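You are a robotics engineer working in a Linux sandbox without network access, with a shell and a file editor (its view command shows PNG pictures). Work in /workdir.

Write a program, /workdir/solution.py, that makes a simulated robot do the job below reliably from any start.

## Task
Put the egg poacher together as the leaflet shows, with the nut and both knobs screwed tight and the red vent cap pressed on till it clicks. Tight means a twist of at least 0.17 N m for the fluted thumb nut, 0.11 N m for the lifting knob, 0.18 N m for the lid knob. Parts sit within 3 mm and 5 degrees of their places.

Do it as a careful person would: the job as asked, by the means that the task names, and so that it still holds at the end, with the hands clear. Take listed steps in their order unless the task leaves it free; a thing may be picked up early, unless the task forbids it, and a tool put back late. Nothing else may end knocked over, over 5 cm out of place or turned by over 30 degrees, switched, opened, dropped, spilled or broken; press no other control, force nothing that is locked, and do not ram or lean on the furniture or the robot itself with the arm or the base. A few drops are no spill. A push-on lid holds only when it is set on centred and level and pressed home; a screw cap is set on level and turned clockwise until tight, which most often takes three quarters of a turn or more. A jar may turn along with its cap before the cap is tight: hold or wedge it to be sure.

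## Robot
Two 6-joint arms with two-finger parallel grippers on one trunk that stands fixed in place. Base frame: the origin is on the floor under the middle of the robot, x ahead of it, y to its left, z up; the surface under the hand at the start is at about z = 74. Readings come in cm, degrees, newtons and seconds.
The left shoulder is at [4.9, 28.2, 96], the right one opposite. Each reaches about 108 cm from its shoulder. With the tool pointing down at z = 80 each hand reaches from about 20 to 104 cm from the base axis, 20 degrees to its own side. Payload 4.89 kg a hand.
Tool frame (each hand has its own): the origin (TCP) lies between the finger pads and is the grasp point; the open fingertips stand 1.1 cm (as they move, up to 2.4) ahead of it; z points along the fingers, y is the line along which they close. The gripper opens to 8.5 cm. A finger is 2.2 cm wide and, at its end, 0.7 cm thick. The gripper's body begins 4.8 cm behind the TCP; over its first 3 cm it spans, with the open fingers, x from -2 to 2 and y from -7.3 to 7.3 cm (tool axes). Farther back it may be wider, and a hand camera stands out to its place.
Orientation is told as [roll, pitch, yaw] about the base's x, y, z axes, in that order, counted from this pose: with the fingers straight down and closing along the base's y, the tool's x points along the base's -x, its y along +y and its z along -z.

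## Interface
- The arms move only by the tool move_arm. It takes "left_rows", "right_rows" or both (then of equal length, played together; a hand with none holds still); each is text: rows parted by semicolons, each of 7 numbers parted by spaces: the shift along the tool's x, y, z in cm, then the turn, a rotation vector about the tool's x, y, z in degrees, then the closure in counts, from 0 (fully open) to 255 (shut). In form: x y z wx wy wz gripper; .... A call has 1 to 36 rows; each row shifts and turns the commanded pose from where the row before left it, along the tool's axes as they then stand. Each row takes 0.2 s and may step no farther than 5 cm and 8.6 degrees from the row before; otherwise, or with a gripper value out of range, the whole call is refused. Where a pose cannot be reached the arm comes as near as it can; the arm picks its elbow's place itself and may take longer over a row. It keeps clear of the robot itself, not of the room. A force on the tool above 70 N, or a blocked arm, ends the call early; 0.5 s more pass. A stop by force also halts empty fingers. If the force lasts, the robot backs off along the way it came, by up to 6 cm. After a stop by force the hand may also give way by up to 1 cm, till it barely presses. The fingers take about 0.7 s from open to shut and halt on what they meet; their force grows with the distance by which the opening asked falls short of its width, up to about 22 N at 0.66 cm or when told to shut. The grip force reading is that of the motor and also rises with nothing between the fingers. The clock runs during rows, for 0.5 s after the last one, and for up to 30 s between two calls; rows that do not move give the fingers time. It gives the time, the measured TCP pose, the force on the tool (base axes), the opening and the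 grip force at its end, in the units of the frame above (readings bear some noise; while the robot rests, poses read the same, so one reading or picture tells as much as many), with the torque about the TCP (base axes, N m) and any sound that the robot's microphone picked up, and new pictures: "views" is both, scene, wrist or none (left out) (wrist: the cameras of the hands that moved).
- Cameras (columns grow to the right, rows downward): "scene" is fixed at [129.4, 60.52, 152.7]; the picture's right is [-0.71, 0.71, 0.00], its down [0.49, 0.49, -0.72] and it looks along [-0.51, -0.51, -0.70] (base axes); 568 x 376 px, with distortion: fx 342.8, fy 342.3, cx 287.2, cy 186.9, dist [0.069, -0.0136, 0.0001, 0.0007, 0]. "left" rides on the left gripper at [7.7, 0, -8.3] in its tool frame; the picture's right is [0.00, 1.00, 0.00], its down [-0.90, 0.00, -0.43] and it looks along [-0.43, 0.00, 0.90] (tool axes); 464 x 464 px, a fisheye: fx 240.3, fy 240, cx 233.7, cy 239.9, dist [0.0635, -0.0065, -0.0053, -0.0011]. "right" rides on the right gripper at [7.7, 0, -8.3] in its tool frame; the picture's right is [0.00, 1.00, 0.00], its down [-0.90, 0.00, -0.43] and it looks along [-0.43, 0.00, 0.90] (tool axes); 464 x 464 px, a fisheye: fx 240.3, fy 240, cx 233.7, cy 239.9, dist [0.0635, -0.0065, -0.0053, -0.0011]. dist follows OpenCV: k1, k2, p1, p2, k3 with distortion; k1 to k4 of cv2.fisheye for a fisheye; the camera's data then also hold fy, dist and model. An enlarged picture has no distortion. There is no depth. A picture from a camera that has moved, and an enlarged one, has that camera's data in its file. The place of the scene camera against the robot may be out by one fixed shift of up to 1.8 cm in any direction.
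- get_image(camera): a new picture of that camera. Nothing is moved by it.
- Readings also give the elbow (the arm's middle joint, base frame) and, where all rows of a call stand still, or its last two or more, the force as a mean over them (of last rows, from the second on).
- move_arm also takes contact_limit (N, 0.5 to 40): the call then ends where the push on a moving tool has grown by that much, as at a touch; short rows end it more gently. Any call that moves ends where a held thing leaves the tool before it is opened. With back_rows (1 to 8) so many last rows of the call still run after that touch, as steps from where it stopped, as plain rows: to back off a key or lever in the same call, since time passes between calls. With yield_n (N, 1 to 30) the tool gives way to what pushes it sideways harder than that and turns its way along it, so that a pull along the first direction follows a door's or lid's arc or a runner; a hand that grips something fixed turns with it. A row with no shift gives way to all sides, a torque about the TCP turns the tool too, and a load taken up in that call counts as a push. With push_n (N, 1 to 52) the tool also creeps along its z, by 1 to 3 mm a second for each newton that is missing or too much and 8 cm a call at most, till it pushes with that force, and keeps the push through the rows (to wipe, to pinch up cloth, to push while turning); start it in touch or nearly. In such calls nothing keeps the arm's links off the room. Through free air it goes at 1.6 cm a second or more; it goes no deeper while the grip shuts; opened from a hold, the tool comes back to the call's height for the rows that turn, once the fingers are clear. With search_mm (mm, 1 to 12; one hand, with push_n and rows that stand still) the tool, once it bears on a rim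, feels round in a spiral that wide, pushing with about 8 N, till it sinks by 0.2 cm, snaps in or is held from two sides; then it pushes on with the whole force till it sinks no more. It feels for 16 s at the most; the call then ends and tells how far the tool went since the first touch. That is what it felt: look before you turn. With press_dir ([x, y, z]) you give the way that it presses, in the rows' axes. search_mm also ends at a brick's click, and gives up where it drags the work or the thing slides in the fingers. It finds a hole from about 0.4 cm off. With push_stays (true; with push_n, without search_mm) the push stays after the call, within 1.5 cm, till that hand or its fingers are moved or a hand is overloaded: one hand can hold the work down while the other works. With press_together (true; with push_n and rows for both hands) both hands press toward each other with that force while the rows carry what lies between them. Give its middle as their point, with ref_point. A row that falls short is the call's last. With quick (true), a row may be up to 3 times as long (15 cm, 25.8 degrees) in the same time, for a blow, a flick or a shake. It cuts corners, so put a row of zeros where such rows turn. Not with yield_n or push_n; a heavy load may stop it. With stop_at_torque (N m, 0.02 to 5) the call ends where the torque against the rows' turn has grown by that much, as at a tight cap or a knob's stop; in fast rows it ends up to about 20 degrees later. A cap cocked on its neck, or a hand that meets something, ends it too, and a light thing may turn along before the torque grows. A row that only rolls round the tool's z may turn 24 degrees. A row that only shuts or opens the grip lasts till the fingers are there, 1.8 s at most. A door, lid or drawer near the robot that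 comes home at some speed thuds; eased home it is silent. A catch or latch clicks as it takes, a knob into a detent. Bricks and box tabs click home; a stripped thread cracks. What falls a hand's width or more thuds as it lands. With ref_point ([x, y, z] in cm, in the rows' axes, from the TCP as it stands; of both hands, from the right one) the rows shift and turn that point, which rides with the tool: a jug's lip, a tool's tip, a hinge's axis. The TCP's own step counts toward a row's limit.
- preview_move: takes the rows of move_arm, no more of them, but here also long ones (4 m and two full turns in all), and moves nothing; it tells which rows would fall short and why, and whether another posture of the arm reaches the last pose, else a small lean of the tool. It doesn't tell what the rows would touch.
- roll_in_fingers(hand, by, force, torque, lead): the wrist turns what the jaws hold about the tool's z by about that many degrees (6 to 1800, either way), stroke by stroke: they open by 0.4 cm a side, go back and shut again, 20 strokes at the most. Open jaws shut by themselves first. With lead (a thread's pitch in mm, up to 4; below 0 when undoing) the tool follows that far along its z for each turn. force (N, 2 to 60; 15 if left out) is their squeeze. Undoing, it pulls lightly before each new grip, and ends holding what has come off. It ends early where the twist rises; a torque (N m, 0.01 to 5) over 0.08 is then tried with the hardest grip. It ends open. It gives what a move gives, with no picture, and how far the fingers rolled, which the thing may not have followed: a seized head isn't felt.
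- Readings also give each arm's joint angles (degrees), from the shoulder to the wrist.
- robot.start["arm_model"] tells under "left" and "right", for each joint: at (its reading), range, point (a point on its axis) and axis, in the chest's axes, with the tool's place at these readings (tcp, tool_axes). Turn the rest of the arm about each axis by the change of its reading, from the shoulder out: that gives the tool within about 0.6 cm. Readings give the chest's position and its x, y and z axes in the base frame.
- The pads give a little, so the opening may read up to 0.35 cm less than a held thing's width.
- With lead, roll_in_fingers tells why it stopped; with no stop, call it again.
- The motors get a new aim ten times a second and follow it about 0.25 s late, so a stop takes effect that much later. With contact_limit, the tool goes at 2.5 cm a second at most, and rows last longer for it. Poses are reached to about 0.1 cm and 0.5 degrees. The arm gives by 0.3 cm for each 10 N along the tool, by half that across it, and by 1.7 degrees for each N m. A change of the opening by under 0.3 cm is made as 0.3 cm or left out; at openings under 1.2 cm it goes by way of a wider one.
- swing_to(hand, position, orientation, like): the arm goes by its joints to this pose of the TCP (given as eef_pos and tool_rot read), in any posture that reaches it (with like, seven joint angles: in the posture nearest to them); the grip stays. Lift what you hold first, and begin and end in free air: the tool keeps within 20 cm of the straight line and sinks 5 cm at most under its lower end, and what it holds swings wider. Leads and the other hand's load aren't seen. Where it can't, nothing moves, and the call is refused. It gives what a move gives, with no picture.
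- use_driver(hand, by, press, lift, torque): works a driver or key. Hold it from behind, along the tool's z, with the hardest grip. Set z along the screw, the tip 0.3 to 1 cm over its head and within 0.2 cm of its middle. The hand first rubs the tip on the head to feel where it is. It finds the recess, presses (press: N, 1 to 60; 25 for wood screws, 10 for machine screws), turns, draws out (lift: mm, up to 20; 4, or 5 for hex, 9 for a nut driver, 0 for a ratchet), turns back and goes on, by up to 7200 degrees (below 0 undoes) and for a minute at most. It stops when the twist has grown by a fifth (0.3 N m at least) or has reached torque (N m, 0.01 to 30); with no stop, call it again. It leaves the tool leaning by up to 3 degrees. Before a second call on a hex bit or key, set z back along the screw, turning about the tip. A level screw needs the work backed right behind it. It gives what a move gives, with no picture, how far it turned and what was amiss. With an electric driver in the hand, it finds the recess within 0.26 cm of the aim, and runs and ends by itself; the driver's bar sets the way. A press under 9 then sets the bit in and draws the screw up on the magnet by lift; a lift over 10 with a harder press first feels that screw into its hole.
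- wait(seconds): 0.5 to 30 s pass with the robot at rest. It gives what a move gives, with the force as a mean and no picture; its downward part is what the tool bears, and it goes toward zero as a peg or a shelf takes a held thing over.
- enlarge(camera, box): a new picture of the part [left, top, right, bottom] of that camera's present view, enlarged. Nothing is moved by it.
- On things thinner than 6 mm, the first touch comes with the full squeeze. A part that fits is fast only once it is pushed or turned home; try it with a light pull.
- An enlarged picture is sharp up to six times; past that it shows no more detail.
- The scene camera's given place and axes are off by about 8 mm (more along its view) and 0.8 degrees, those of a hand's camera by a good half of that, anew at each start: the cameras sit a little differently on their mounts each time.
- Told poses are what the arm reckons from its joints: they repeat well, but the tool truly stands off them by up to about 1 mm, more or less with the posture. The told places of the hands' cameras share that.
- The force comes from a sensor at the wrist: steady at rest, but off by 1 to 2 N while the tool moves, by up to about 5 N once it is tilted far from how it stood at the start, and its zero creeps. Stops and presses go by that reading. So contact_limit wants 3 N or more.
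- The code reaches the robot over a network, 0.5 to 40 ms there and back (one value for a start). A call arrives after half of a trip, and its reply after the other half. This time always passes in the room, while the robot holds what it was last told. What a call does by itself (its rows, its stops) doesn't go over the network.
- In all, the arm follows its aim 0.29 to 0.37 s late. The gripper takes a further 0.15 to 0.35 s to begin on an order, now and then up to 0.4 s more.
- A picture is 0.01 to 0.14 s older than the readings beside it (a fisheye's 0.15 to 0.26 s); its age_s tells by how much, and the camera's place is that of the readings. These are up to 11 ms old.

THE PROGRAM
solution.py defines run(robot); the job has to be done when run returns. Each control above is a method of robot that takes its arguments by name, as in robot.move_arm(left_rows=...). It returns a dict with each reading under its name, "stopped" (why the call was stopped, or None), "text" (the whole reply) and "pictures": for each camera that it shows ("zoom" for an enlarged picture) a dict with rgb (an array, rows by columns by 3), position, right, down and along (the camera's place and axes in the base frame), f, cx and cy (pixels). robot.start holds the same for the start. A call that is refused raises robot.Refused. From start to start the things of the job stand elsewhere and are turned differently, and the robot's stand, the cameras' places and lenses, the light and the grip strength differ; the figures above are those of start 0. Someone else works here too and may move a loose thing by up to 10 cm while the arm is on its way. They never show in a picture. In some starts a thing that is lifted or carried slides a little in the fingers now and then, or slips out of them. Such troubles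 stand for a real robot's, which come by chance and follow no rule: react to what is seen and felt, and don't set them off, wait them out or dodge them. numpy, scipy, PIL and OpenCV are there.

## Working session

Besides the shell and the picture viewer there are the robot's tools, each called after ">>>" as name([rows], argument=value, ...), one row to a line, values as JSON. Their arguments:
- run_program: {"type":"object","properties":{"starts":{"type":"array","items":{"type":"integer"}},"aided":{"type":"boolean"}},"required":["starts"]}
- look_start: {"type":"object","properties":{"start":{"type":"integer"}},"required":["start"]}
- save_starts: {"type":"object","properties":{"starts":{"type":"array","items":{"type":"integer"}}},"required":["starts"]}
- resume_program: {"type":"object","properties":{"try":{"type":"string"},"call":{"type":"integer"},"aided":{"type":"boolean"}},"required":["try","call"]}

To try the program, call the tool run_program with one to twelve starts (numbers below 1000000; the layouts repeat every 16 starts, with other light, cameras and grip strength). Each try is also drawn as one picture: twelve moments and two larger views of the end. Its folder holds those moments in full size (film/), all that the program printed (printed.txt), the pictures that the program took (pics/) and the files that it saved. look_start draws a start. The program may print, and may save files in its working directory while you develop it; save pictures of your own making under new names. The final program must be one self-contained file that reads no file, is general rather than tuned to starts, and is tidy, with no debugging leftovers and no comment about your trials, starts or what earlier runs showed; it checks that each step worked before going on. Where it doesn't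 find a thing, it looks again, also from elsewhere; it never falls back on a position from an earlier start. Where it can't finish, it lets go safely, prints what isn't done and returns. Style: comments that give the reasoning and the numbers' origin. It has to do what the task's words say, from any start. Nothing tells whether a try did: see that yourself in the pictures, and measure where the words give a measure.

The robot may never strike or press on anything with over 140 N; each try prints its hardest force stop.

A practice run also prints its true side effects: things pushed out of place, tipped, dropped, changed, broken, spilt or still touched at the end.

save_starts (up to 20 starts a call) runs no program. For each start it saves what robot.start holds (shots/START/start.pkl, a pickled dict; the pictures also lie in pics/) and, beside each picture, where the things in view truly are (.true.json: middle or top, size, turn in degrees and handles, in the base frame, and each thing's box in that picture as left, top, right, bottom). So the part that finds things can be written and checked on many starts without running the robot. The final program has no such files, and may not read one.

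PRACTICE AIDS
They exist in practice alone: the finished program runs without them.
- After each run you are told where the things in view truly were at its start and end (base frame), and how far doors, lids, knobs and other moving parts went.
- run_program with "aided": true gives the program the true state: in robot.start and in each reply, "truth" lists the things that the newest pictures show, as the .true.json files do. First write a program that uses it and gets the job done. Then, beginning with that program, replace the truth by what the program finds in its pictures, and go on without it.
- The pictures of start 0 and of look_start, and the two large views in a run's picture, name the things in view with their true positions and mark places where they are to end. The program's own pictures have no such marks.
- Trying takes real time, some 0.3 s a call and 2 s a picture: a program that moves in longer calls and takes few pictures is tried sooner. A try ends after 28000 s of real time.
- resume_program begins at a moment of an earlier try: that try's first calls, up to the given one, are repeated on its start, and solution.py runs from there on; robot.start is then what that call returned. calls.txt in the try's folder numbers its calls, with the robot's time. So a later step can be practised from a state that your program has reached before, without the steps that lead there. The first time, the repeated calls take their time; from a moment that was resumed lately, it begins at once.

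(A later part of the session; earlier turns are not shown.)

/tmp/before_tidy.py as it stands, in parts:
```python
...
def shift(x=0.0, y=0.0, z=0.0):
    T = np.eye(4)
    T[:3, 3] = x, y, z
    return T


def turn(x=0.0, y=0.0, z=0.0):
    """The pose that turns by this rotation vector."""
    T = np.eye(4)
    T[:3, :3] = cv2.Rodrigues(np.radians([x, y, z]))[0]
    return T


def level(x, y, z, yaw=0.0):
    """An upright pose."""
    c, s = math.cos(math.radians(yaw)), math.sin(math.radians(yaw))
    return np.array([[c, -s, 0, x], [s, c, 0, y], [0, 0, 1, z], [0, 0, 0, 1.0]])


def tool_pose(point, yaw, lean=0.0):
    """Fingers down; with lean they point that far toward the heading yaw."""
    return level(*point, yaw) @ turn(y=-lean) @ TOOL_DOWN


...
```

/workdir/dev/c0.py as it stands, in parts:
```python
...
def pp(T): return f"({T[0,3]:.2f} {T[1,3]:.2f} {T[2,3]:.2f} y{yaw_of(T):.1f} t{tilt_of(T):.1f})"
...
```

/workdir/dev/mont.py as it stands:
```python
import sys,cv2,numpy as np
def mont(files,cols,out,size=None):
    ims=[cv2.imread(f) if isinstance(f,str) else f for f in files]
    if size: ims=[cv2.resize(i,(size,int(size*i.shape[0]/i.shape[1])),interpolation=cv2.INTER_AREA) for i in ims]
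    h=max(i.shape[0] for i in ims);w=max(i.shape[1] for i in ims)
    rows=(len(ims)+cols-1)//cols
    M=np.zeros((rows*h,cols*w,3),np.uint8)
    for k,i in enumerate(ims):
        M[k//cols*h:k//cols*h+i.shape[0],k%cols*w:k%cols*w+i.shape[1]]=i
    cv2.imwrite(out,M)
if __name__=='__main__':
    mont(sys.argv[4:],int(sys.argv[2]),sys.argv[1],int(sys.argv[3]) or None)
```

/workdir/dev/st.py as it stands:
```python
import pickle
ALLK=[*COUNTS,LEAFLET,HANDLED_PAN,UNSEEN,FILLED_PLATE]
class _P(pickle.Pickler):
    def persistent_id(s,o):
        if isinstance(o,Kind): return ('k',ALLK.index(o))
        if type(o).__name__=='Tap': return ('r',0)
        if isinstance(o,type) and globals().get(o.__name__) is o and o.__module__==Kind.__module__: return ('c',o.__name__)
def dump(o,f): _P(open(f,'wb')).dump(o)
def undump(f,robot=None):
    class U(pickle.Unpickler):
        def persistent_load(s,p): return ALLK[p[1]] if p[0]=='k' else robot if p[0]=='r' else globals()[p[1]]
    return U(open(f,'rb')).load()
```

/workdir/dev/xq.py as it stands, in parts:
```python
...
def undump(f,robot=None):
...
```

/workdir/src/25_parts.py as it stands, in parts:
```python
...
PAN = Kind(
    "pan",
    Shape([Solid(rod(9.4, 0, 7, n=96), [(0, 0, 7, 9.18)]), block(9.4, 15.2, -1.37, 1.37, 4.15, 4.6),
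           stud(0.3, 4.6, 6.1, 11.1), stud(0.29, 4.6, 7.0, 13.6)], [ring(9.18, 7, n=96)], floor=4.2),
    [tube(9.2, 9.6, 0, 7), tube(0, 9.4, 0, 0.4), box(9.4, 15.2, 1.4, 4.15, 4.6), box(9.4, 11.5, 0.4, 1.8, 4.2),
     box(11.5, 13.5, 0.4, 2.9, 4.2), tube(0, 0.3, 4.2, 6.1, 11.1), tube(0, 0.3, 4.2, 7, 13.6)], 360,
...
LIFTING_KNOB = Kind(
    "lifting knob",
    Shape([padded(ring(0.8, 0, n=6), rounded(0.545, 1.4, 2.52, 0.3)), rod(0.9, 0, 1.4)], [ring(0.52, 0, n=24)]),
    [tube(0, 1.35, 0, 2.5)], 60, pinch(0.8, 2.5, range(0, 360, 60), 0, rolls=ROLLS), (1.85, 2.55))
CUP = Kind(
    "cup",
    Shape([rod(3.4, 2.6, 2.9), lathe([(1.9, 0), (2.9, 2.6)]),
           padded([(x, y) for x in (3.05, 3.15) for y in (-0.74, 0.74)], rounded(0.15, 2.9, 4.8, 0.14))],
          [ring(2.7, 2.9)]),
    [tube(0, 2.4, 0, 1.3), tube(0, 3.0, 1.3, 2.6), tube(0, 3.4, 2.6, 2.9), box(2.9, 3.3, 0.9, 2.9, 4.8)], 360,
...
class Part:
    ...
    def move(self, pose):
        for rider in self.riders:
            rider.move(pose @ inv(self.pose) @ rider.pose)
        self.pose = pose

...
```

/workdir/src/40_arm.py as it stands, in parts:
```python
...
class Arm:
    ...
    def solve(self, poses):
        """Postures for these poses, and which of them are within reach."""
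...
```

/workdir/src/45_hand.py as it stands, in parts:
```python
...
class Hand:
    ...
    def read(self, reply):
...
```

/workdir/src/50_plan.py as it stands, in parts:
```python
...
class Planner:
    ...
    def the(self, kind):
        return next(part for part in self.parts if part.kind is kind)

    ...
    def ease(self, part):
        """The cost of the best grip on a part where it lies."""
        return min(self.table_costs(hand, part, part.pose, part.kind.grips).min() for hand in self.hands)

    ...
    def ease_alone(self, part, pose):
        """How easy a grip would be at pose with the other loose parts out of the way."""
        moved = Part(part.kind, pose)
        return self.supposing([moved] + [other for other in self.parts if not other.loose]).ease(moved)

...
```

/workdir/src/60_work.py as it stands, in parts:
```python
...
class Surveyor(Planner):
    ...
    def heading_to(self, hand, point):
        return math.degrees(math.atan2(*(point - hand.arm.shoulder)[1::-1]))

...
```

```bash
cd /workdir; ls runs/068_start160 | head -30; ls runs/068_start160/film | head -20; grep -v "^  #\|^    ev\|^hint\|^CLUES\|see settled" runs/068_start160/log.txt | cut -c1-200 | sed -n 120,175p
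```

```text
calls.txt
film
film.png
log.txt
ov_087_find_pan0.jpg
ov_089_find_pan0.jpg
ov_089_find_pan1.jpg
ov_092_look_at_each0.jpg
ov_094_look_at_each0.jpg
ov_096_look_at_each0.jpg
ov_098_look_at_each0.jpg
ov_100_look_at_each0.jpg
ov_103_look_at_each0.jpg
ov_105_look_at_each0.jpg
ov_107_look_at_each0.jpg
ov_109_look_at_each0.jpg
ov_111_look_at_each0.jpg
ov_113_look_at_each0.jpg
ov_115_look_at_each0.jpg
ov_117_look_at_each0.jpg
ov_119_seize0.jpg
ov_123_seize0.jpg
ov_142_put_down0.jpg
ov_151_examine0.jpg
ov_151_examine1.jpg
ov_151_examine2.jpg
ov_153_seize0.jpg
ov_157_seize0.jpg
ov_162_insert0.jpg
ov_162_insert1.jpg
00_0s.png
01_23s.png
02_59s.png
03_92s.png
04_128s.png
05_167s.png
06_232s.png
07_314s.png
08_415s.png
09_531s.png
10_692s.png
11_851s.png
TAKE trivet (54.19 36.78 73.99 y111.8 t0.0) left lean 17 cost 0.7 width 1.8 fits True
see seize trivet (54.19 36.80 73.99 y111.8 t0.0) moved [0.02 -0.01 0.00 0.00 0.00 0.00] share 0.91
see seize trivet (54.23 36.90 73.99 y112.2 t0.0) moved [0.08 -0.08 0.00 0.00 0.00 0.42] share 0.91
hold vs grip [0.05 -0.03 0.01 -0.10 0.10 0.33] bias [-0.01 -0.05 -0.04 -0.16 0.05 0.03] share 0.94 (11s)
slid 0.07 hold vs grip [0.01 -0.03 0.03 -0.10 -0.12 0.35] (1s)
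see insert pan (88.63 -4.82 73.99 y96.9 t0.0) moved [-0.01 0.09 0.00 0.00 0.00 -0.29] share 0.84
LOWERED trivet left 0.16 push 0.5 (8s)
see see_seated pan (88.65 -4.82 73.99 y97.2 t0.0) moved [0.00 -0.02 0.00 0.00 0.00 0.36] share 0.86
see see_seated trivet (88.83 -4.91 74.39 y96.6 t0.0) moved [-0.11 -0.17 0.00 0.00 0.00 -0.68] share 0.94
INSPECT trivet [-0.11 -0.17 0.00 0.00 0.00 -0.68] -> (array([-0.18011247,  0.09188265]), 0.6841977411384903) (4s)
ADJUST
see see_seated pan (88.65 -4.82 73.99 y97.3 t0.0) moved [-0.00 0.00 0.00 0.00 0.00 0.08] share 0.83
see see_seated trivet (88.67 -4.83 74.39 y97.1 t0.0) moved [-0.01 -0.02 0.00 0.00 0.00 -0.21] share 0.93
INSPECT trivet [-0.01 -0.02 0.00 0.00 0.00 -0.21] -> None (4s)
STEP 3 plate call 362 t 789.2
TAKE plate (54.95 -39.39 73.99 y7.5 t0.0) right lean 6 cost 0.2 width 2.05 fits True
see seize plate (54.91 -39.40 73.99 y7.5 t0.0) moved [-0.03 -0.01 0.00 0.00 0.00 0.00] share 0.96
see seize plate (54.91 -39.45 73.99 y7.6 t0.0) moved [-0.01 -0.05 0.00 0.00 0.00 0.06] share 0.99
hold vs grip [0.01 0.02 0.05 -0.29 -0.00 0.10] bias [0.01 -0.01 -0.04 -0.03 -0.08 -0.04] share 0.99 (15s)
slid 0.25 hold vs grip [-0.05 0.02 -0.16 -0.29 0.25 0.02] (1s)
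see insert trivet (88.62 -4.82 74.39 y96.3 t0.0) moved [0.01 0.05 0.00 0.00 0.00 -0.81] share 0.92
LOWERED plate left 0.13 push 2.2 (14s)
see see_seated pan (88.63 -4.85 73.99 y96.7 t0.0) moved [-0.03 0.03 0.00 0.00 0.00 -0.64] share 0.92
see see_seated trivet (88.66 -4.78 74.39 y96.0 t0.0) moved [0.07 -0.08 0.00 0.00 0.00 0.35] share 0.91
see see_seated plate (88.75 -4.77 77.64 y96.3 t0.0) moved [-0.00 -0.09 0.00 0.00 0.00 0.32] share 0.91
INSPECT plate [-0.00 -0.09 0.00 0.00 0.00 0.32] -> None (7s)
STEP 4 lifting knob call 384 t 833.1
TROUBLE in stand : no way was found to move the lifting knob
STEP 4 lifting knob call 384 t 833.1
TROUBLE in stand : no way was found to move the lifting knob
STEP 4 lifting knob call 384 t 833.1
TROUBLE in stand : no way was found to move the lifting knob
STEP 4 lifting knob call 384 t 833.1
TROUBLE in stand : no way was found to move the lifting knob
STEP 4 lifting knob call 384 t 833.1
TROUBLE in stand : no way was found to move the lifting knob
STEP 4 lifting knob call 384 t 833.1
TROUBLE in stand : no way was found to move the lifting knob
STEP 4 lifting knob call 384 t 833.1
TROUBLE in stand : no way was found to move the lifting knob
STEP 4 lifting knob call 384 t 833.1
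TROUBLE in stand : no way was found to move the lifting knob
STEP 4 lifting knob call 384 t 833.1
TROUBLE in stand : no way was found to move the lifting knob
STEP 4 lifting knob call 384 t 833.1
TROUBLE in stand : no way was found to move the lifting knob
STEP 4 lifting knob call 384 t 833.1
TROUBLE in stand : no way was found to move the lifting knob
STEP 4 lifting knob call 384 t 833.1
TROUBLE in stand : no way was found to move the lifting knob
STEP 4 lifting knob call 384 t 833.1
TROUBLE in stand : no way was found to move the lifting knob
STEP 4 lifting knob call 384 t 833.1
TROUBLE in stand : no way was found to move the lifting knob
CLEAR
```

```bash
cd /workdir; grep -v "^  #\|^    ev\|^CLUES\|see settled" runs/068_start162/log.txt | cut -c1-200 | grep -n "STEP\|SWEEP\|strokes\|TROUBLE\|FIND\|FOUND\|EXAMINE\|look_at_each" | head -90
```

```text
9:FIND PAN
12:see look_at_each plate (59.92 -49.58 73.90 y2.1 t0.0) moved [-0.07 -0.17 0.00 0.00 0.00 -0.04] share 0.94
13:see look_at_each lid knob (78.38 -42.35 73.90 y-0.0 t0.0) moved [-0.15 -0.06 0.00 0.00 0.00 0.00] share 0.63
14:see look_at_each lid (94.78 -37.90 73.90 y166.0 t0.0) moved [-0.00 0.00 0.00 0.00 0.00 0.24] share 0.73
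15:see look_at_each finger guard (71.80 -29.91 73.90 y0.0 t0.0) moved [-0.23 -0.09 0.00 0.00 0.00 0.00] share 0.80
16:see look_at_each vent cap (96.99 -7.07 73.90 y0.0 t0.0) moved [-0.21 -0.10 0.00 0.00 0.00 0.00] share 0.67
17:see look_at_each cup (71.84 3.67 73.90 y168.3 t0.0) moved [0.15 0.15 0.00 0.00 0.00 -0.60] share 0.91
18:see look_at_each nut (79.77 12.60 73.90 y16.0 t0.0) moved [-0.14 -0.05 0.00 0.00 0.00 -1.88] share 0.69
19:see look_at_each cup (107.22 12.66 73.90 y153.4 t0.0) moved [0.05 0.12 0.00 0.00 0.00 0.07] share 0.97
20:see look_at_each lifting knob (68.67 15.51 73.90 y23.3 t0.0) moved [-0.10 0.06 0.00 0.00 0.00 0.59] share 0.94
21:see look_at_each handle (92.29 10.70 73.90 y81.4 t0.0) moved [-0.15 0.06 0.00 0.00 0.00 -0.21] share 0.96
22:see look_at_each cup (80.53 23.64 73.90 y-162.7 t0.0) moved [0.15 0.06 0.00 0.00 0.00 0.10] share 0.96
23:see look_at_each trivet (61.08 32.85 73.90 y35.9 t0.0) moved [-0.05 0.01 0.00 0.00 0.00 0.09] share 0.92
24:see look_at_each cup (85.82 45.64 73.90 y55.5 t0.0) moved [-0.19 -0.04 0.00 0.00 0.00 0.17] share 0.99
26:STEP 0 handle call 114 t 182.2
37:STEP 1 nut call 135 t 229.1
55:STEP 2 trivet call 224 t 405.2
70:STEP 3 plate call 257 t 465.3
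82:STEP 4 lifting knob call 281 t 511.1
106:STEP 5 cup call 385 t 704.6
118:STEP 6 cup call 407 t 751.9
130:STEP 7 cup call 429 t 794.8
150:STEP 8 cup call 466 t 874.1
153:TROUBLE in take : the cup is not where it was
154:FIND cup
158:EXAMINE (113.52 17.84 74.05 y-0.1 t0.1)
159:TROUBLE in examine : no camera can be brought there
160:EXAMINE (89.30 -13.53 80.30 y-17.0 t52.1)
162:EXAMINED 0 (95.36 -15.56 76.46 y158.1 t8.3) fallen True (21s)
164:EXAMINE (113.73 17.83 73.82 y3.1 t0.8)
165:TROUBLE in examine : no camera can be brought there
168:EXAMINE (93.26 -10.26 83.27 y-15.1 t119.3)
170:EXAMINED 0 (88.44 -9.48 79.71 y-10.8 t58.4) fallen True (22s)
175:EXAMINE (113.51 16.31 74.75 y7.5 t24.2)
176:TROUBLE in examine : no camera can be brought there
177:TROUBLE in find_again : the cup was not found again
178:FIND cup
182:EXAMINE (108.66 17.70 79.21 y7.2 t117.2)
183:TROUBLE in examine : no camera can be brought there
184:EXAMINE (90.69 -13.13 78.71 y-11.8 t60.1)
186:EXAMINED 0 (97.01 -10.26 78.44 y-31.2 t108.1) fallen True (24s)
188:EXAMINE (113.41 17.83 74.11 y2.1 t0.2)
189:TROUBLE in examine : no camera can be brought there
192:EXAMINE (93.67 -14.41 76.67 y-40.0 t82.9)
194:EXAMINED 0 (94.03 -13.12 74.90 y-97.9 t41.2) fallen True (22s)
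197:EXAMINE (92.16 -10.33 77.67 y8.2 t60.8)
199:EXAMINED 0 (96.23 -9.95 77.31 y-2.1 t96.1) fallen True (23s)
201:EXAMINE (113.40 15.85 75.13 y17.4 t29.4)
202:TROUBLE in examine : no camera can be brought there
203:TROUBLE in find_again : the cup was not found again
204:FIND cup
208:EXAMINE (113.57 17.87 74.03 y-10.5 t0.3)
209:TROUBLE in examine : no camera can be brought there
211:EXAMINE (113.50 17.84 74.07 y-4.2 t0.0)
212:TROUBLE in examine : no camera can be brought there
217:EXAMINE (92.47 -9.25 82.77 y-39.3 t133.1)
219:EXAMINED 0 (95.96 -15.24 79.08 y-74.4 t134.1) fallen True (26s)
222:TROUBLE in find_again : the cup was not found again
223:FIND cup
227:EXAMINE (113.62 17.86 73.97 y-8.4 t0.3)
228:TROUBLE in examine : no camera can be brought there
229:EXAMINE (88.75 -9.66 79.91 y-10.0 t58.8)
231:EXAMINED 0.9023197820331429 (87.80 -13.59 75.38 y-44.9 t0.2) fallen True (23s)
232:FOUND (87.80 -13.59 75.38 y-44.9 t0.2) (38s)
241:FIND PAN
244:FIND cup
246:EXAMINE (81.03 -28.10 74.04 y-16.1 t2.8)
248:EXAMINED 0.9285476571725666 (81.19 -28.10 73.90 y16.0 t0.0) fallen False (21s)
249:FOUND (81.19 -28.10 73.90 y16.0 t0.0) (25s)
250:STEP 8 cup call 721 t 1444.3
262:STEP 9 lid call 743 t 1500.2
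265:TROUBLE in take : the vent cap is not where it was
266:FIND vent cap
269:EXAMINE (82.39 3.62 75.54 y-0.1 t138.8)
271:EXAMINED 0 (80.79 4.46 74.30 y-3.2 t36.5) fallen True (21s)
273:EXAMINE (97.44 -6.61 73.30 y5.7 t0.3)
275:EXAMINED 0.9969512195121951 (97.04 -7.01 73.90 y3.8 t0.0) fallen False (26s)
276:FOUND (97.04 -7.01 73.90 y3.8 t0.0) (70s)
277:STEP 9 lid call 767 t 1564.7
298:STEP 10 finger guard call 813 t 1680.8
309:STEP 11 lid knob call 832 t 1713.5
325:STEP 12 vent cap call 888 t 1841.8
```

```bash
cd /workdir; cat dev/c0.py; cat build.py; ls dev | tr '\n' ' '; ls runs/068_start162/*.pkl runs/068_start160/*.pkl
```

```text
exec(open('/workdir/dev/lib.py').read())
exec(open('/workdir/dev/st.py').read())
import time
def pp(T): return f"({T[0,3]:.2f} {T[1,3]:.2f} {T[2,3]:.2f} y{yaw_of(T):.1f} t{tilt_of(T):.1f})"
def crop(v,shape,pose,size=440,r=2.6,dr=True):
    c=v.pixels(apply(pose,shape.middle));h=r/v.pixel_size(apply(pose,shape.middle));k=size/2/h
    M=np.array([[k,0,size/2-k*c[0]],[0,k,size/2-k*c[1]]])
    im=cv2.warpAffine(cv2.convertScaleAbs(np.ascontiguousarray(v.rgb[:,:,::-1]),alpha=1.2),M,(size,size),flags=cv2.INTER_CUBIC)
    if dr:
        for u in v.outline(shape,pose,500)[1]: cv2.circle(im,tuple(np.rint(M@[*u,1]).astype(int)),1,(0,255,0),-1)
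    return im
def wides(name=None):
    for f in sorted(glob.glob('/workdir/runs/*/wide_*.pkl'),key=lambda f:(f.split('/')[-2],int(f.split('_')[-1][:-4]))):
        W,view,part,last,tr=undump(f)
        if name in (None,part.kind.name) and tr and tr[0][0][2]>70: yield f[14:],W,view,part,last,tr
import sys,glob
s=''.join(open(f).read() for f in sorted(glob.glob('/workdir/src/[0-9]*.py'))).rstrip()+'\n'
for f in sys.argv[1:]: s+=open('/workdir/dev/'+f+'.py').read()
open('/workdir/solution.py','w').write(s)
compile(s,'solution.py','exec')
base0.py c0.py c1.py c2.py c3.py c4.py c5.py c6.py c7.py c8.py d1.py e1.py e2.py e3.py e4.py e5.py e6.py ed.py ev1.py f1.py f2.py f3.py g1.py g2.py g3.py g4.py g5.py g6.py g7.py g8.py hook.py hv.py ih.py ins.pkl lay.py leaf.py lf.py lg.sh lib.py ln.py mont.py mounts.pkl n1.py q1.py res.py resume.txt s1.py s2.py s3.py st.py stats.py survey sv.py t1.py tp.py tr.py truth.py tw.py v1.py v2.py x1.py x2.py x3.py x4.py x5.py x6.py x7.py x8.py x9.py xa.py xb.py xl.py xp.py xq.py runs/068_start160/state_117.pkl
runs/068_start160/state_142.pkl
runs/068_start160/state_162.pkl
runs/068_start160/state_213.pkl
runs/068_start160/state_252.pkl
runs/068_start160/state_256.pkl
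runs/068_start160/state_325.pkl
runs/068_start160/state_329.pkl
runs/068_start160/state_345.pkl
runs/068_start160/state_362.pkl
runs/068_start160/state_379.pkl
runs/068_start160/state_384.pkl
runs/068_start162/state_114.pkl
runs/068_start162/state_131.pkl
runs/068_start162/state_135.pkl
runs/068_start162/state_220.pkl
runs/068_start162/state_224.pkl
runs/068_start162/state_240.pkl
runs/068_start162/state_257.pkl
runs/068_start162/state_276.pkl
runs/068_start162/state_281.pkl
runs/068_start162/state_364.pkl
runs/068_start162/state_385.pkl
runs/068_start162/state_402.pkl
runs/068_start162/state_407.pkl
runs/068_start162/state_424.pkl
runs/068_start162/state_429.pkl
runs/068_start162/state_461.pkl
runs/068_start162/state_466.pkl
runs/068_start162/state_469.pkl
runs/068_start162/state_538.pkl
runs/068_start162/state_613.pkl
runs/068_start162/state_677.pkl
runs/068_start162/state_738.pkl
runs/068_start162/state_743.pkl
runs/068_start162/state_745.pkl
runs/068_start162/state_811.pkl
runs/068_start162/state_813.pkl
runs/068_start162/state_829.pkl
runs/068_start162/state_832.pkl
runs/068_start162/state_885.pkl
runs/068_start162/state_888.pkl
runs/068_start162/state_905.pkl
```

```bash
cd /workdir; cat src/40_arm.py src/45_hand.py
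```

```text
# ----------------------------------------------------------------------------
# An arm's reach and bulk
# ----------------------------------------------------------------------------

UP = np.array([0.0, 0.0, 1.0])
PAD_BALLS = 24


@lru_cache(maxsize=64)
def hand_balls(opening):
    """Balls (x, y, z, radius) that fill the gripper, by its stated sizes. The
    pads come first, and the last four are its body and camera."""
    tip, y = tip_ahead(opening), opening / 2
    pads = [(x, s * (y + 0.35), tip - z, 0.36)
            for s in (1, -1) for x in (-0.78, -0.26, 0.26, 0.78) for z in (0.34, 0.9, 1.5)]
    finger = [(x, y + 0.75, tip - z, 0.65) for x in (-0.45, 0.45) for z in (1.6, 2.4, 3.2)]
    finger += [(x, y + 1.5, tip - 4.8, 1.4) for x in (-0.6, 0.6)] + [(0, y / 2 + 3.4, -4.9, 1.9), (0, 4.6, -7.2, 2.2)]
    body = [(0, 0, -8.7, 3.9), (0, 0, -12, 4.3), (8.2, 0, -9.5, 2.3), (5.5, 0, -11, 1.5)]
    return np.array(pads + [(x, s * y, z, r) for s in (1, -1) for x, y, z, r in finger] + body)


@lru_cache(maxsize=64)
def hand_solids(opening):
    """What the gripper hides of its own camera's view."""
    tip, y = tip_ahead(opening), opening / 2
    pad = block(-1.1, 1.1, y, y + 0.7, tip - 3.75, tip)
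    back = np.vstack([block(-0.9, 0.9, y + 0.6, y + 1.4, tip - 1.0, tip - 0.8),
                      block(-1.3, 1.3, y, y + 1.7, tip - 4.8, tip - 3.8)])
    link = np.vstack([block(-1.9, 1.9, y + 0.1, y + 3.1, tip - 4.0, tip - 3.9), block(-2, 2, 0.6, 6.8, -8, -7)])
    body = block(-3.4, 3.4, -4, 4, -12, -4.8)
    return [Solid(s * [1, side, 1]) for s in (pad, back, link) for side in (1, -1)] + [Solid(body)]


class Arm:
    """The elbow-up posture of an arm, solved in closed form. A posture is six
    angles (radians): heading, upper arm from upright, elbow, wrist pitch from
    level, wrist swing, and the tool's roll from the arm's heading."""

    def __init__(self, model, chest):
        points, axes = np.array(model["point"]), np.array(model["axis"])
        self.shoulder = apply(chest, points[0])
        side = (points - points[0]) @ axes[1]
        flat = points - np.outer(side, axes[1])
        self.inward = np.sign(side[1])
        self.offset = side[5]
        self.upper, self.fore = np.linalg.norm(flat[3] - flat[1]), np.linalg.norm(flat[4] - flat[3])
        self.wrist = abs((points[6] - points[5]) @ axes[5])
        self.spare = 0.0             # cm; grows if the arm touches something after all
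        self.length = abs((np.array(model["tcp"]) - points[5]) @ axes[6])

    def solve(self, poses):
        """Postures for these poses, and which of them are within reach."""
        tool_x, tool_z = poses[..., :3, 0], poses[..., :3, 2]
        w = poses[..., :3, 3] - self.length * tool_z - self.shoulder
        out = np.maximum(np.hypot(w[..., 0], w[..., 1]), 20)
        heading = np.arctan2(w[..., 1], w[..., 0]) - np.arcsin(self.offset / out)
        ahead, left = self.plane(heading)
        pitch = np.arctan2(-(tool_z * ahead).sum(-1), -tool_z[..., 2])
        swing = np.arcsin(np.clip((tool_z * left).sum(-1), -1, 1))
        link = np.cos(pitch)[..., None] * ahead - np.sin(pitch)[..., None] * UP
        roll = np.arctan2(-(tool_x * np.cross(link, tool_z)).sum(-1), -(tool_x * link).sum(-1))
        r, z = ((w - self.wrist * link) * ahead).sum(-1), (w - self.wrist * link)[..., 2]
        cosine = (r * r + z * z - self.upper ** 2 - self.fore ** 2) / (2 * self.upper * self.fore)
        elbow = np.arccos(np.clip(cosine, -1, 1))
        lift = np.arctan2(r, z) - np.arctan2(self.fore * np.sin(elbow), self.upper + self.fore * np.cos(elbow))
        # Well inside the joints' ranges: elbow 2 to 164, roll up to 175 degrees.
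        ok = (elbow > math.radians(11)) & (elbow < math.radians(155)) & (abs(roll) < math.radians(166))
        return np.stack([heading, lift, elbow, pitch, swing, roll], -1), ok

    @staticmethod
    def plane(heading):
        c, s = np.cos(heading), np.sin(heading)
        return np.stack([c, s, 0 * c], -1), np.stack([-s, c, 0 * c], -1)

    def links(self, q):
        heading, lift, elbow, pitch, swing, roll = (q[..., k, None] for k in range(6))
        ahead, left = self.plane(heading[..., 0])
        bend = self.shoulder + self.upper * (np.sin(lift) * ahead + np.cos(lift) * UP)
        wrist = bend + self.fore * (np.sin(lift + elbow) * ahead + np.cos(lift + elbow) * UP)
        link = np.cos(pitch) * ahead - np.sin(pitch) * UP
        tool_z = np.sin(swing) * left - np.cos(swing) * np.cross(link, left)
        tool_x = -np.cos(roll) * link - np.sin(roll) * np.cross(link, tool_z)
        return left, bend, wrist, wrist + self.offset * left + self.wrist * link, tool_x, tool_z

    def poses(self, q):
        *_, head, tool_x, tool_z = self.links(q)
        T = np.zeros(q.shape[:-1] + (4, 4))
        T[..., :3, :] = np.stack([tool_x, np.cross(tool_z, tool_x), tool_z, head + self.length * tool_z], -1)
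        T[..., 3, 3] = 1
        return T

    def balls(self, q):
        """Balls that fill the links of this UR5e arm. The housing at the elbow is
        its bulkiest piece, and the one that comes nearest to the leaflet."""
        left, bend, wrist, head, _, tool_z = self.links(q)
        side = self.inward * left
        housing = bend + (self.shoulder - bend) * 3 / self.upper
        link = (head - wrist - self.offset * left) / self.wrist
        # Each run of balls: its two ends, the radii there, and how many.
        runs = [(self.shoulder + 13.9 * side, bend + 13.9 * side, 5.3, 5.3, 18),
                (housing + 10 * side, housing + 17 * side, 8.55, 8.55, 4),
                (bend, bend + 8 * side, 6.9, 6.9, 3),
                (bend + side, wrist + side, 6.3, 4.8, 12),
                (wrist - 1.5 * side, wrist + 13.4 * side, 5, 5, 5),
                (wrist + 13.4 * side - 1.7 * link, head, 5, 5, 5),
                (head - 2 * tool_z, head + 9 * tool_z, 4.8, 4.5, 4)]
        points = [a + (b - a) * t for a, b, *_, n in runs for t in np.linspace(0, 1, n)]
        return np.stack(points, -2), np.concatenate([np.linspace(*run[2:]) for run in runs]) + self.spare


# ----------------------------------------------------------------------------
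# Driving one hand
# ----------------------------------------------------------------------------

ROWS_A_CALL = 36
SHUT = 255
TOUCH = 4.0              # N; the force reading is off by up to 2 N in motion
SHARPEST_BOX = 78        # px; an enlarged picture is sharp up to six times
LEAST_FIELD = 8.0        # cm; a closer view shows more detail than the shapes have
GIVE = np.array([0.015, 0.015, 0.03])    # cm per N across and along an upright tool, as stated


class Trouble(Exception):
    """A step did not work; it may be tried again."""


# A blank or blocked picture leaves a fit nothing to work on, which numpy and OpenCV tell by their own errors.
SETBACKS = (Trouble, ValueError, IndexError, cv2.error)


def straight(start, goal, step, step_angle=6.0):
    """Evenly spaced poses on the straight line from start (left out) to goal."""
    six = six_of(inv(start) @ goal)
    count = math.ceil(max(np.linalg.norm(six[:3]) / step, np.linalg.norm(six[3:]) / step_angle, 1))
    return [start @ nudge(six * k / count) for k in range(1, count + 1)]


def paced(poses, pace):
    """Picks one pose a row from a finely drawn way: at most pace cm and twice
    as many degrees apart, and slow at ends and bends, where the arm's lag
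    would cut the corner."""
    fine = np.array(poses[:1].tolist() + [p for a, b in zip(poses, poses[1:]) for p in straight(a, b, 0.25, 0.5)])
    steps = np.array([six_of(inv(a) @ b) for a, b in zip(fine, fine[1:])])
    length = np.maximum(np.linalg.norm(steps[:, :3], axis=1), np.linalg.norm(steps[:, 3:], axis=1) / 2) + 1e-9
    at = np.r_[0, np.cumsum(length)]
    heading = np.diff(fine[:, :3, 3], axis=0) / length[:, None]
    bends = np.r_[0, at[1:-1][np.linalg.norm(np.diff(heading, axis=0), axis=1) > 0.4], at[-1]]
    picked, k = [], 0
    while k < len(fine) - 1:
        stride = min(pace, 0.7 + 0.45 * abs(bends - at[k]).min())
        k = max(k + 1, np.searchsorted(at, at[k] + stride, "right") - 1)
        picked.append(fine[k])
    return picked


class Hand:
    """An arm with its gripper and camera, and their latest readings."""

    def __init__(self, robot, name):
        self.robot, self.name = robot, name
        chest = shift(*robot.start["chest position"])
        chest[:3, :3] = np.transpose(robot.start["chest axes"])
        self.arm = Arm(robot.start["arm_model"][name], chest)
        self.read(robot.start)
        self.aim = self.pose         # the commanded pose, from which rows count
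        self.first_view = View(robot.start["pictures"][name])
        self.camera = inv(self.pose) @ self.first_view.told
        self.mount = np.eye(4)       # the camera's error, once it is measured
        self.closure = 0
        self.part = self.grip = None
        self.hold = None             # the tool's pose in the held part's frame, as last seen
        self.taken = None            # that pose as it was taken, what a free fit then got wrong, and its share
        self.tare = None             # the free force reading, while the hand works in touch
        self.heard = ""

    def read(self, reply):
        def get(key):
            return np.array(reply[f"{self.name}_{key}"], float)

        self.pose = shift(*get("eef_pos"))
        self.pose[:3, :3] = Rotation.from_euler("xyz", get("tool_rot"), degrees=True).as_matrix() @ TOOL_DOWN[:3, :3]
        self.opening = float(get("opening"))
        self.force, self.torque = get("contact_force"), get("wrist_torque")

    def call(self, control, **arguments):
        try:
            reply = getattr(self.robot, control)(**arguments)
        except self.robot.Refused as refusal:
            self.aim = self.pose
            raise Trouble(f"a move was refused: {refusal}")
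        # After a slip the fingers need a moment to shut and show it.
        self.read(self.robot.wait(seconds=1) if "left the tool" in reply["text"] else reply)
        self.heard += reply["text"]
        if "leant on" in reply["text"]:
            self.arm.spare += 0.7
            reply["stopped"] = reply["stopped"] or "the arm touched something"
        bent = np.zeros(3) if self.tare is None else GIVE * (self.force - self.tare)
        # The arm lands within about 0.05 cm and 0.3 degrees of its aim, by chance;
        # chasing that would double it. A larger difference is no chance.
        off = six_of(inv(self.aim) @ shift(*-bent) @ self.pose)
        lost = bool(reply["stopped"]) or control != "move_arm"
        shares = [1.0 if lost or np.linalg.norm(v) > most else 0.25 for v, most in ((off[:3], 0.11), (off[3:], 0.5))]
        self.aim = self.aim @ nudge(off * np.repeat(shares, 3))
        return reply

    @property
    def posture(self):
        return self.arm.solve(self.pose)[0]

    @property
    def push(self):
        """How hard the hand presses down."""
        return 0.0 if self.tare is None else self.force[2] - self.tare[2]

    @property
    def held_pose(self):
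        return self.pose @ inv(self.hold)

    def play(self, poses, still=0, closures=None, **options):
        """One row for each pose, then some that stand still. Gives the last reply."""
        poses = list(poses) or [self.aim]
        poses += poses[-1:] * still
        closures = closures or [self.closure] * len(poses)
        for first in range(0, len(poses), ROWS_A_CALL):
            rows = []
            for pose, closure in zip(poses[first:first + ROWS_A_CALL], closures[first:]):
                rows.append(" ".join(f"{v:.4f}" for v in six_of(inv(self.aim) @ pose)) + f" {closure}")
                self.aim = pose
            reply = self.call("move_arm", **{f"{self.name}_rows": ";".join(rows)}, **options)
            if reply["stopped"]:
                break
        return reply

    def line(self, goal, step=1.0, **options):
        return self.play(straight(self.aim, goal, step, min(6.0, 4 * step)), **options)

    def settle(self, goal, step=0.6):
        """Goes straight to a pose near by, as exactly as the arm can."""
        for _ in range(3):
            if self.line(goal, step, still=1)["stopped"]:
                raise Trouble("the hand met something")
            far, angle = gap(self.pose, goal)
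            if far < 0.11 and angle < 0.5:
                return

    def set_closure(self, opening):
        self.closure = int(np.clip(round(SHUT * (1 - opening / FULL_OPENING)), 0, SHUT))

    def move_fingers(self, opening):
        """They begin up to 0.75 s late and need 0.7 s for their whole way."""
        self.set_closure(opening)
        return self.play([self.aim], still=4)

    def blinds(self):
        return [(solid, self.pose) for solid in hand_solids(round(self.opening, 1))]

    def picture(self):
        return View(self.robot.get_image(camera=self.name)["pictures"][self.name], self.mount, self.blinds())

    def close_up(self, points, margin=0.5):
        """An enlarged picture of these points, with margin cm around them."""
        view = copy.copy(self.first_view)
        view.pose = self.pose @ self.camera @ self.mount
        size = view.rgb.shape[0]
        uv = np.clip(view.pixels(points), 0, size)
        low, high = uv.min(0), uv.max(0)
        pixel = view.pixel_size(points.mean(0))
        side = int(np.clip(max(*(high - low + 2 * margin / pixel), LEAST_FIELD / pixel), SHARPEST_BOX, 0.8 * size))
        left, top = (int(v) for v in np.clip((low + high - side) / 2, 0, size - side))
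        reply = self.robot.enlarge(camera=self.name, box=[left, top, left + side, top + side])
        return View(reply["pictures"]["zoom"], self.mount, self.blinds())
```

```bash
cd /workdir; cat dev/st.py; cat dev/lib.py | head -40; cat dev/hook.py | head -80
```

```text
import pickle
ALLK=[*COUNTS,LEAFLET,HANDLED_PAN,UNSEEN,FILLED_PLATE]
class _P(pickle.Pickler):
    def persistent_id(s,o):
        if isinstance(o,Kind): return ('k',ALLK.index(o))
        if type(o).__name__=='Tap': return ('r',0)
        if isinstance(o,type) and globals().get(o.__name__) is o and o.__module__==Kind.__module__: return ('c',o.__name__)
def dump(o,f): _P(open(f,'wb')).dump(o)
def undump(f,robot=None):
    class U(pickle.Unpickler):
        def persistent_load(s,p): return ALLK[p[1]] if p[0]=='k' else robot if p[0]=='r' else globals()[p[1]]
    return U(open(f,'rb')).load()
import sys,glob,json,os
sys.path.insert(0,'/workdir/dev')
for f in sorted(glob.glob('/workdir/src/[0-8]*.py')): exec(compile(open(f).read(),f,'exec'))
from mont import mont
from scipy.spatial import cKDTree
def load(f):
    d=json.load(open(f.replace('.png','.json')))
    d={k:(np.array(v) if isinstance(v,list) else v) for k,v in d.items()}
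    d['rgb']=np.ascontiguousarray(cv2.imread(f)[:,:,::-1])
    return d
def draw(view,items,gain=1.3,col=(0,255,0),count=500):
    im=cv2.convertScaleAbs(np.ascontiguousarray(view.rgb[:,:,::-1]),alpha=gain)
    for shape,pose in items:
        p,uv,n=view.outline(shape,pose,count)
        for u in uv: 
            im[int(round(u[1])),int(round(u[0]))]=col
    return im
def fitdims(make,par,free,views,pose,sigma=ANY_HEIGHT,mount=None,reaches=(14,10,7,5,4,3,3,2.5),sp=0.3):
    par=dict(par);first=pose;p0=dict(par)
    for reach in reaches:
        sh=make(**par);pert=[make(**{**par,k:par[k]+0.01}) for k in free]
        O=[];W=[];J=[]
        for v in views:
            if mount is not None: v.pose=v.told@mount
            o,w,a,b=edge_terms(sh,v,pose,reach)
            if not len(o): continue
            pts,uv,n=v.outline(sh,pose,400)
            eye=apply(inv(pose),v.pose[:3,3]);cols=[]
            for s2 in pert:
                q,al=s2.edge_points(eye,0.01);d,i=cKDTree(q).query(pts)
                cols.append(np.where(d<0.03,((v.pixels(apply(pose,q[i]))-uv)*n).sum(1)/0.01,0))
            O.append(o);W.append(w);J.append(np.c_[a,b,np.array(cols).T.reshape(len(o),-1)])
        O,W,J=map(np.concatenate,(O,W,J))
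        sg=np.r_[sigma,[0.5 if mount is not None else 1e-5]*6,[sp]*len(free)]
        st=robust_step(O,W,J,reach,sg,np.r_[six_of(inv(first)@pose),six_of(mount) if mount is not None else np.zeros(6),[par[k]-p0[k] for k in free]])
        pose=pose@nudge(st[:6])
        if mount is not None: mount=mount@nudge(st[6:12])
        for k,d in zip(free,st[12:]): par[k]+=d
    print({k:round(float(par[k]),3) for k in free},'pose',pose[:3,3].round(3),round(yaw_of(pose),2),'share',np.mean(W*(abs(O)<1.3)).round(2),'med',np.median(abs(O[W>.5])).round(2), '' if mount is None else six_of(mount).round(3))
    return par,pose,mount

# ======================= DEV HOOK =======================
import sys, os, pickle, json, time
class Tap:
    def __init__(s, robot):
        s.r = robot; s.start = robot.start; s.Refused = robot.Refused; s.n = 0; s.log = open('log.txt', 'w', buffering=1); s.t = 0; s.rec = []
    def __getattr__(s, name):
        def f(**k):
            t0 = time.time()
            r = getattr(s.r, name)(**k); s.n += 1; s.t = r.get('t', s.t); s.last = r
            h = k.get('hand') or ('left' if 'left_rows' in k else 'right' if 'right_rows' in k else None)
            o = {a: b for a, b in k.items() if not a.endswith('_rows')}
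            n = len(k[h + '_rows'].split(';')) if name == 'move_arm' else ''
            x = ''
            if h: x = f"{h[0]} p{r[h+'_eef_pos']} r{r[h+'_tool_rot']} F{r[h+'_contact_force']} T{r[h+'_wrist_torque']} op{r[h+'_opening']}".replace(', ', ' ')
            extra = ''
            if name not in ('enlarge', 'get_image'):
                extra = ' | '.join(l for l in r['text'].split('\n') if l and not l.startswith(('left joints','right joints','left_', 'right_', 't:', 'chest', 'truth')))[:400]
            say(f"  #{s.n} t{s.t} {name}{n} {o or ''} {x} {extra}")
            s.rec.append((name, k, {a: ({c: {d: e for d, e in p.items() if d != 'rgb'} for c, p in b.items()} if a == 'pictures' else b) for a, b in r.items()}))
            return r
        return f
def say(*a):
    print(*a, file=TAP.log)
def pp(T): return f"({T[0,3]:.2f} {T[1,3]:.2f} {T[2,3]:.2f} y{yaw_of(T):.1f} t{tilt_of(T):.1f})"
def p6(T): return '[' + ' '.join(f'{v:.2f}' for v in six_of(T)) + ']'
KIND = {'poacher pan':PAN,'pan handle':HANDLE,'three-armed trivet':TRIVET,'cup plate':PLATE,'poaching cup':CUP,'poacher lid':LID,'finger guard':GUARD,'fluted thumb nut':NUT,'lifting knob':LIFTING_KNOB,'lid knob':LID_KNOB,'vent cap':CAP,'leaflet':LEAFLET}
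def true_pose(t):
    k=KIND[t['name']];T=level(t['centre'][0],t['centre'][1],t['foot_top_z'][0],t['yaw'])
    if k is PAN: return T@shift(-2.8)
    if k is HANDLE: return T@shift(-7.8)
    if k is TRIVET: return T@shift(0,-1.98)
    if k is LID: return T@turn(z=-90)
    if k is LEAFLET: return T@turn(z=-90)@shift(9.55)
    if k is LIFTING_KNOB: return T@turn(z=30)
    return T
def overlay(view, items, tag):
    im = cv2.convertScaleAbs(np.ascontiguousarray(view.rgb[:, :, ::-1]), alpha=1.3)
    for (shape, pose), col in zip(items, [(0,255,0),(255,0,255),(255,255,0),(0,255,255)]*4):
        for u in view.outline(shape, pose, 300)[1]: im[int(round(u[1])), int(round(u[0]))] = col
    cv2.putText(im, tag, (3, 14), 0, 0.5, (0, 255, 255), 1)
    cv2.imwrite(f'ov_{TAP.n:03d}_{tag.split()[0]}.jpg', im)
```

```bash
cd /workdir; cat > dev/h1.py <<'EOF'
exec(open('/workdir/dev/c0.py').read())
r=undump('/workdir/runs/068_start162/state_466.pkl')
print(type(r), len(r) if hasattr(r,'__len__') else '')
EOF
python3 dev/h1.py
```

```text
<class '__main__.Fitter'> 
```

```bash
cd /workdir; cat > dev/h1.py <<'EOF'
exec(open('/workdir/dev/c0.py').read())
W=undump('/workdir/runs/068_start162/state_466.pkl')
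cup=[p for p in W.parts if p.kind is CUP and p.loose][0]
print(pp(cup.pose))
for x,y in ((107.2,12.7),(109,14),(110.5,15.5),(112,16.5),(113.5,17.8),(116,17.8)):
  out=[]
  for yaw in (0,90,153,180,270):
    cup.pose=level(x,y,W.table,yaw)
    out.append(round(float(W.ease(cup)),2))
  print(x,y,out)
# how far can the TCP get at various leans
h=W.hands[0]
for lean in (0,20,37,44,50,56,62,70):
  for z in (76,):
    best=0
    for d in np.arange(80,125,0.5):
        way=np.array([113.5,17.8])-h.arm.shoulder[:2];way/=np.linalg.norm(way)
        p=h.arm.shoulder[:2]+d*way
        for sg in (1,-1):
          for yaw in (0,180):
            T=tool_pose((*p,z),W.heading_to(h,np.r_[p,z])+yaw,sg*lean)
            q,ok=h.arm.solve(T[None])
            if ok[0]: best=max(best,d)
    print(lean,z,best)
print(np.linalg.norm(np.array([113.5,17.8])-h.arm.shoulder[:2]),h.arm.shoulder,h.arm.upper,h.arm.fore,h.arm.wrist,h.arm.length)
EOF
python3 dev/h1.py
```

```text
(107.22 12.66 73.90 y153.4 t0.0)
107.2 12.7 [inf, inf, 2.08, 2.09, inf]
109 14 [inf, inf, 3.97, 4.83, inf]
110.5 15.5 [inf, inf, 4.34, inf, inf]
112 16.5 [inf, inf, 4.55, inf, inf]
113.5 17.8 [inf, inf, 4.13, inf, inf]
116 17.8 [inf, inf, inf, inf, inf]
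0 76 92.0
20 76 99.5
37 76 104.5
44 76 105.5
50 76 106.0
56 76 106.5
62 76 106.5
70 76 105.5
110.1826855726434 [ 6.01 42.01 96.  ] 42.50137059782122 39.19623998658364 10.003435000000003 24.204620999999996
```

```bash
cd /workdir; cat > dev/h2.py <<'EOF'
exec(open('/workdir/dev/c0.py').read())
W=undump('/workdir/runs/068_start160/state_384.pkl')
for p in W.parts: print(p.kind.name,pp(p.pose),p.loose)
k=W.the(LIFTING_KNOB);pan=W.the(PAN);P=pan.pose
print(W.ease(k),W.ease_alone(k,k.pose))
for a in (-90,-60,-45,-25,25,45,60,90):
    pan.move(P@turn(z=a));print('turn',a,round(W.ease(k),2))
for d in (4,8):
  for h in range(0,360,45):
    pan.move(shift(*level(0,0,0,h)[:2,0]*d)@P);print('shift',d,h,round(W.ease(k),2))
EOF
python3 dev/h2.py
```

```text
leaflet (59.00 -1.40 73.99 y-0.0 t0.0) False
plate (88.75 -4.77 77.64 y96.3 t0.0) False
vent cap (71.95 24.32 73.99 y-0.1 t0.0) True
cup (63.67 -4.14 73.99 y-2.0 t0.0) True
cup (75.54 8.97 73.99 y-57.3 t0.0) True
cup (75.76 37.56 73.99 y1.5 t0.0) True
cup (91.28 49.08 73.99 y-157.6 t0.0) True
lid knob (81.46 -26.57 73.99 y-0.1 t0.0) True
handle (87.49 6.13 78.59 y97.7 t0.0) False
trivet (88.66 -4.78 74.39 y96.0 t0.0) False
finger guard (68.63 -19.48 73.99 y-0.1 t0.0) True
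lifting knob (95.07 5.21 73.99 y-0.4 t0.0) True
lid (97.52 -27.13 73.99 y168.7 t0.0) True
nut (87.09 8.68 80.19 y95.1 t0.0) False
pan (88.63 -4.85 73.99 y96.7 t0.0) False
inf inf
turn -90 inf
turn -60 inf
turn -45 inf
turn -25 inf
turn 25 inf
turn 45 inf
turn 60 inf
turn 90 inf
shift 4 0 inf
shift 4 45 inf
shift 4 90 inf
shift 4 135 inf
shift 4 180 1.89
shift 4 225 1.4
shift 4 270 1.96
shift 4 315 inf
shift 8 0 inf
shift 8 45 inf
shift 8 90 inf
shift 8 135 inf
shift 8 180 1.4
shift 8 225 1.4
shift 8 270 0.98
shift 8 315 inf
```

View /workdir/runs/068_start160/film/11_851s.png

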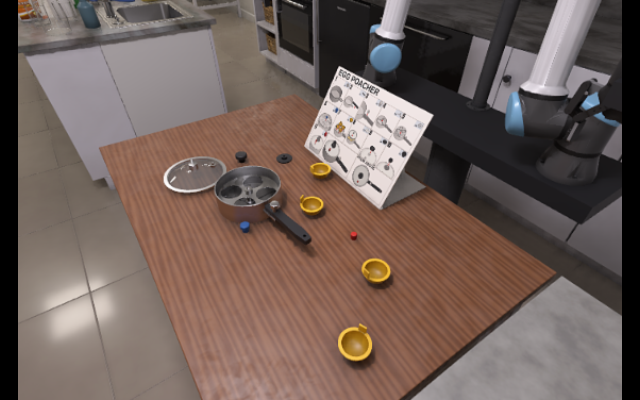

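```bash
cd /workdir; cp -r src src_bak_ctx18; cat src/10_geom.py | sed -n 1,79p; grep -n "turn_pan\|uncovering\|stand_up\|next_move\|go_to_see" dev/tr.py dev/hook.py dev/x*.py | cut -c1-220
```

```text
# ----------------------------------------------------------------------------
# Poses: 4x4 matrices in the base frame; lengths in cm, angles in degrees
# ----------------------------------------------------------------------------

# The tool's axes at roll = pitch = yaw = 0, as the interface defines them.
TOOL_DOWN = np.diag([-1.0, 1.0, -1.0, 1.0])


def shift(x=0.0, y=0.0, z=0.0):
    T = np.eye(4)
    T[:3, 3] = x, y, z
    return T


def turn(x=0.0, y=0.0, z=0.0):
    """The pose that turns by this rotation vector."""
    T = np.eye(4)
    T[:3, :3] = cv2.Rodrigues(np.radians([x, y, z]))[0]
    return T


def level(x, y, z, yaw=0.0):
    """An upright pose."""
    c, s = math.cos(math.radians(yaw)), math.sin(math.radians(yaw))
    return np.array([[c, -s, 0, x], [s, c, 0, y], [0, 0, 1, z], [0, 0, 0, 1.0]])


def tool_pose(point, yaw, lean=0.0):
    """Fingers down; with lean they point that far toward the heading yaw."""
    return level(*point, yaw) @ turn(y=-lean) @ TOOL_DOWN


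def inv(T):
    out = np.eye(4)
    out[:3, :3] = T[:3, :3].T
    out[:3, 3] = -T[:3, :3].T @ T[:3, 3]
    return out


def raised(poses, height):
    return shift(z=height) @ poses


def apply(T, points):
    return np.asarray(points, float) @ T[:3, :3].T + T[:3, 3]


def nudge(six):
    """The pose of a small shift and rotation vector."""
    return shift(*six[:3]) @ turn(*six[3:])


def six_of(T):
    return np.r_[T[:3, 3], Rotation.from_matrix(T[:3, :3]).as_rotvec(degrees=True)]


def wrap(angle, period=360.0):
    return (angle + period / 2) % period - period / 2


def yaw_of(T):
    """The heading of a part or tool, from its y axis, which a lean leaves alone."""
    return math.degrees(math.atan2(-T[0, 1], T[1, 1]))


def tilt_of(T):
    return math.degrees(math.acos(np.clip(T[2, 2], -1, 1)))


def gap(A, B):
    """How far apart two poses are: (cm, degrees)."""
    d = six_of(inv(A) @ B)
    return np.linalg.norm(d[:3]), np.linalg.norm(d[3:])


def flat_gap(A, B):
    return math.hypot(A[0, 3] - B[0, 3], A[1, 3] - B[1, 3])


dev/tr.py:77:wrapm(Fitter,'turn_pan',lambda W,a:f'TURN PAN {a}',lambda W,r,a:f'pan now {pp(W.the(PAN).pose)}')
```

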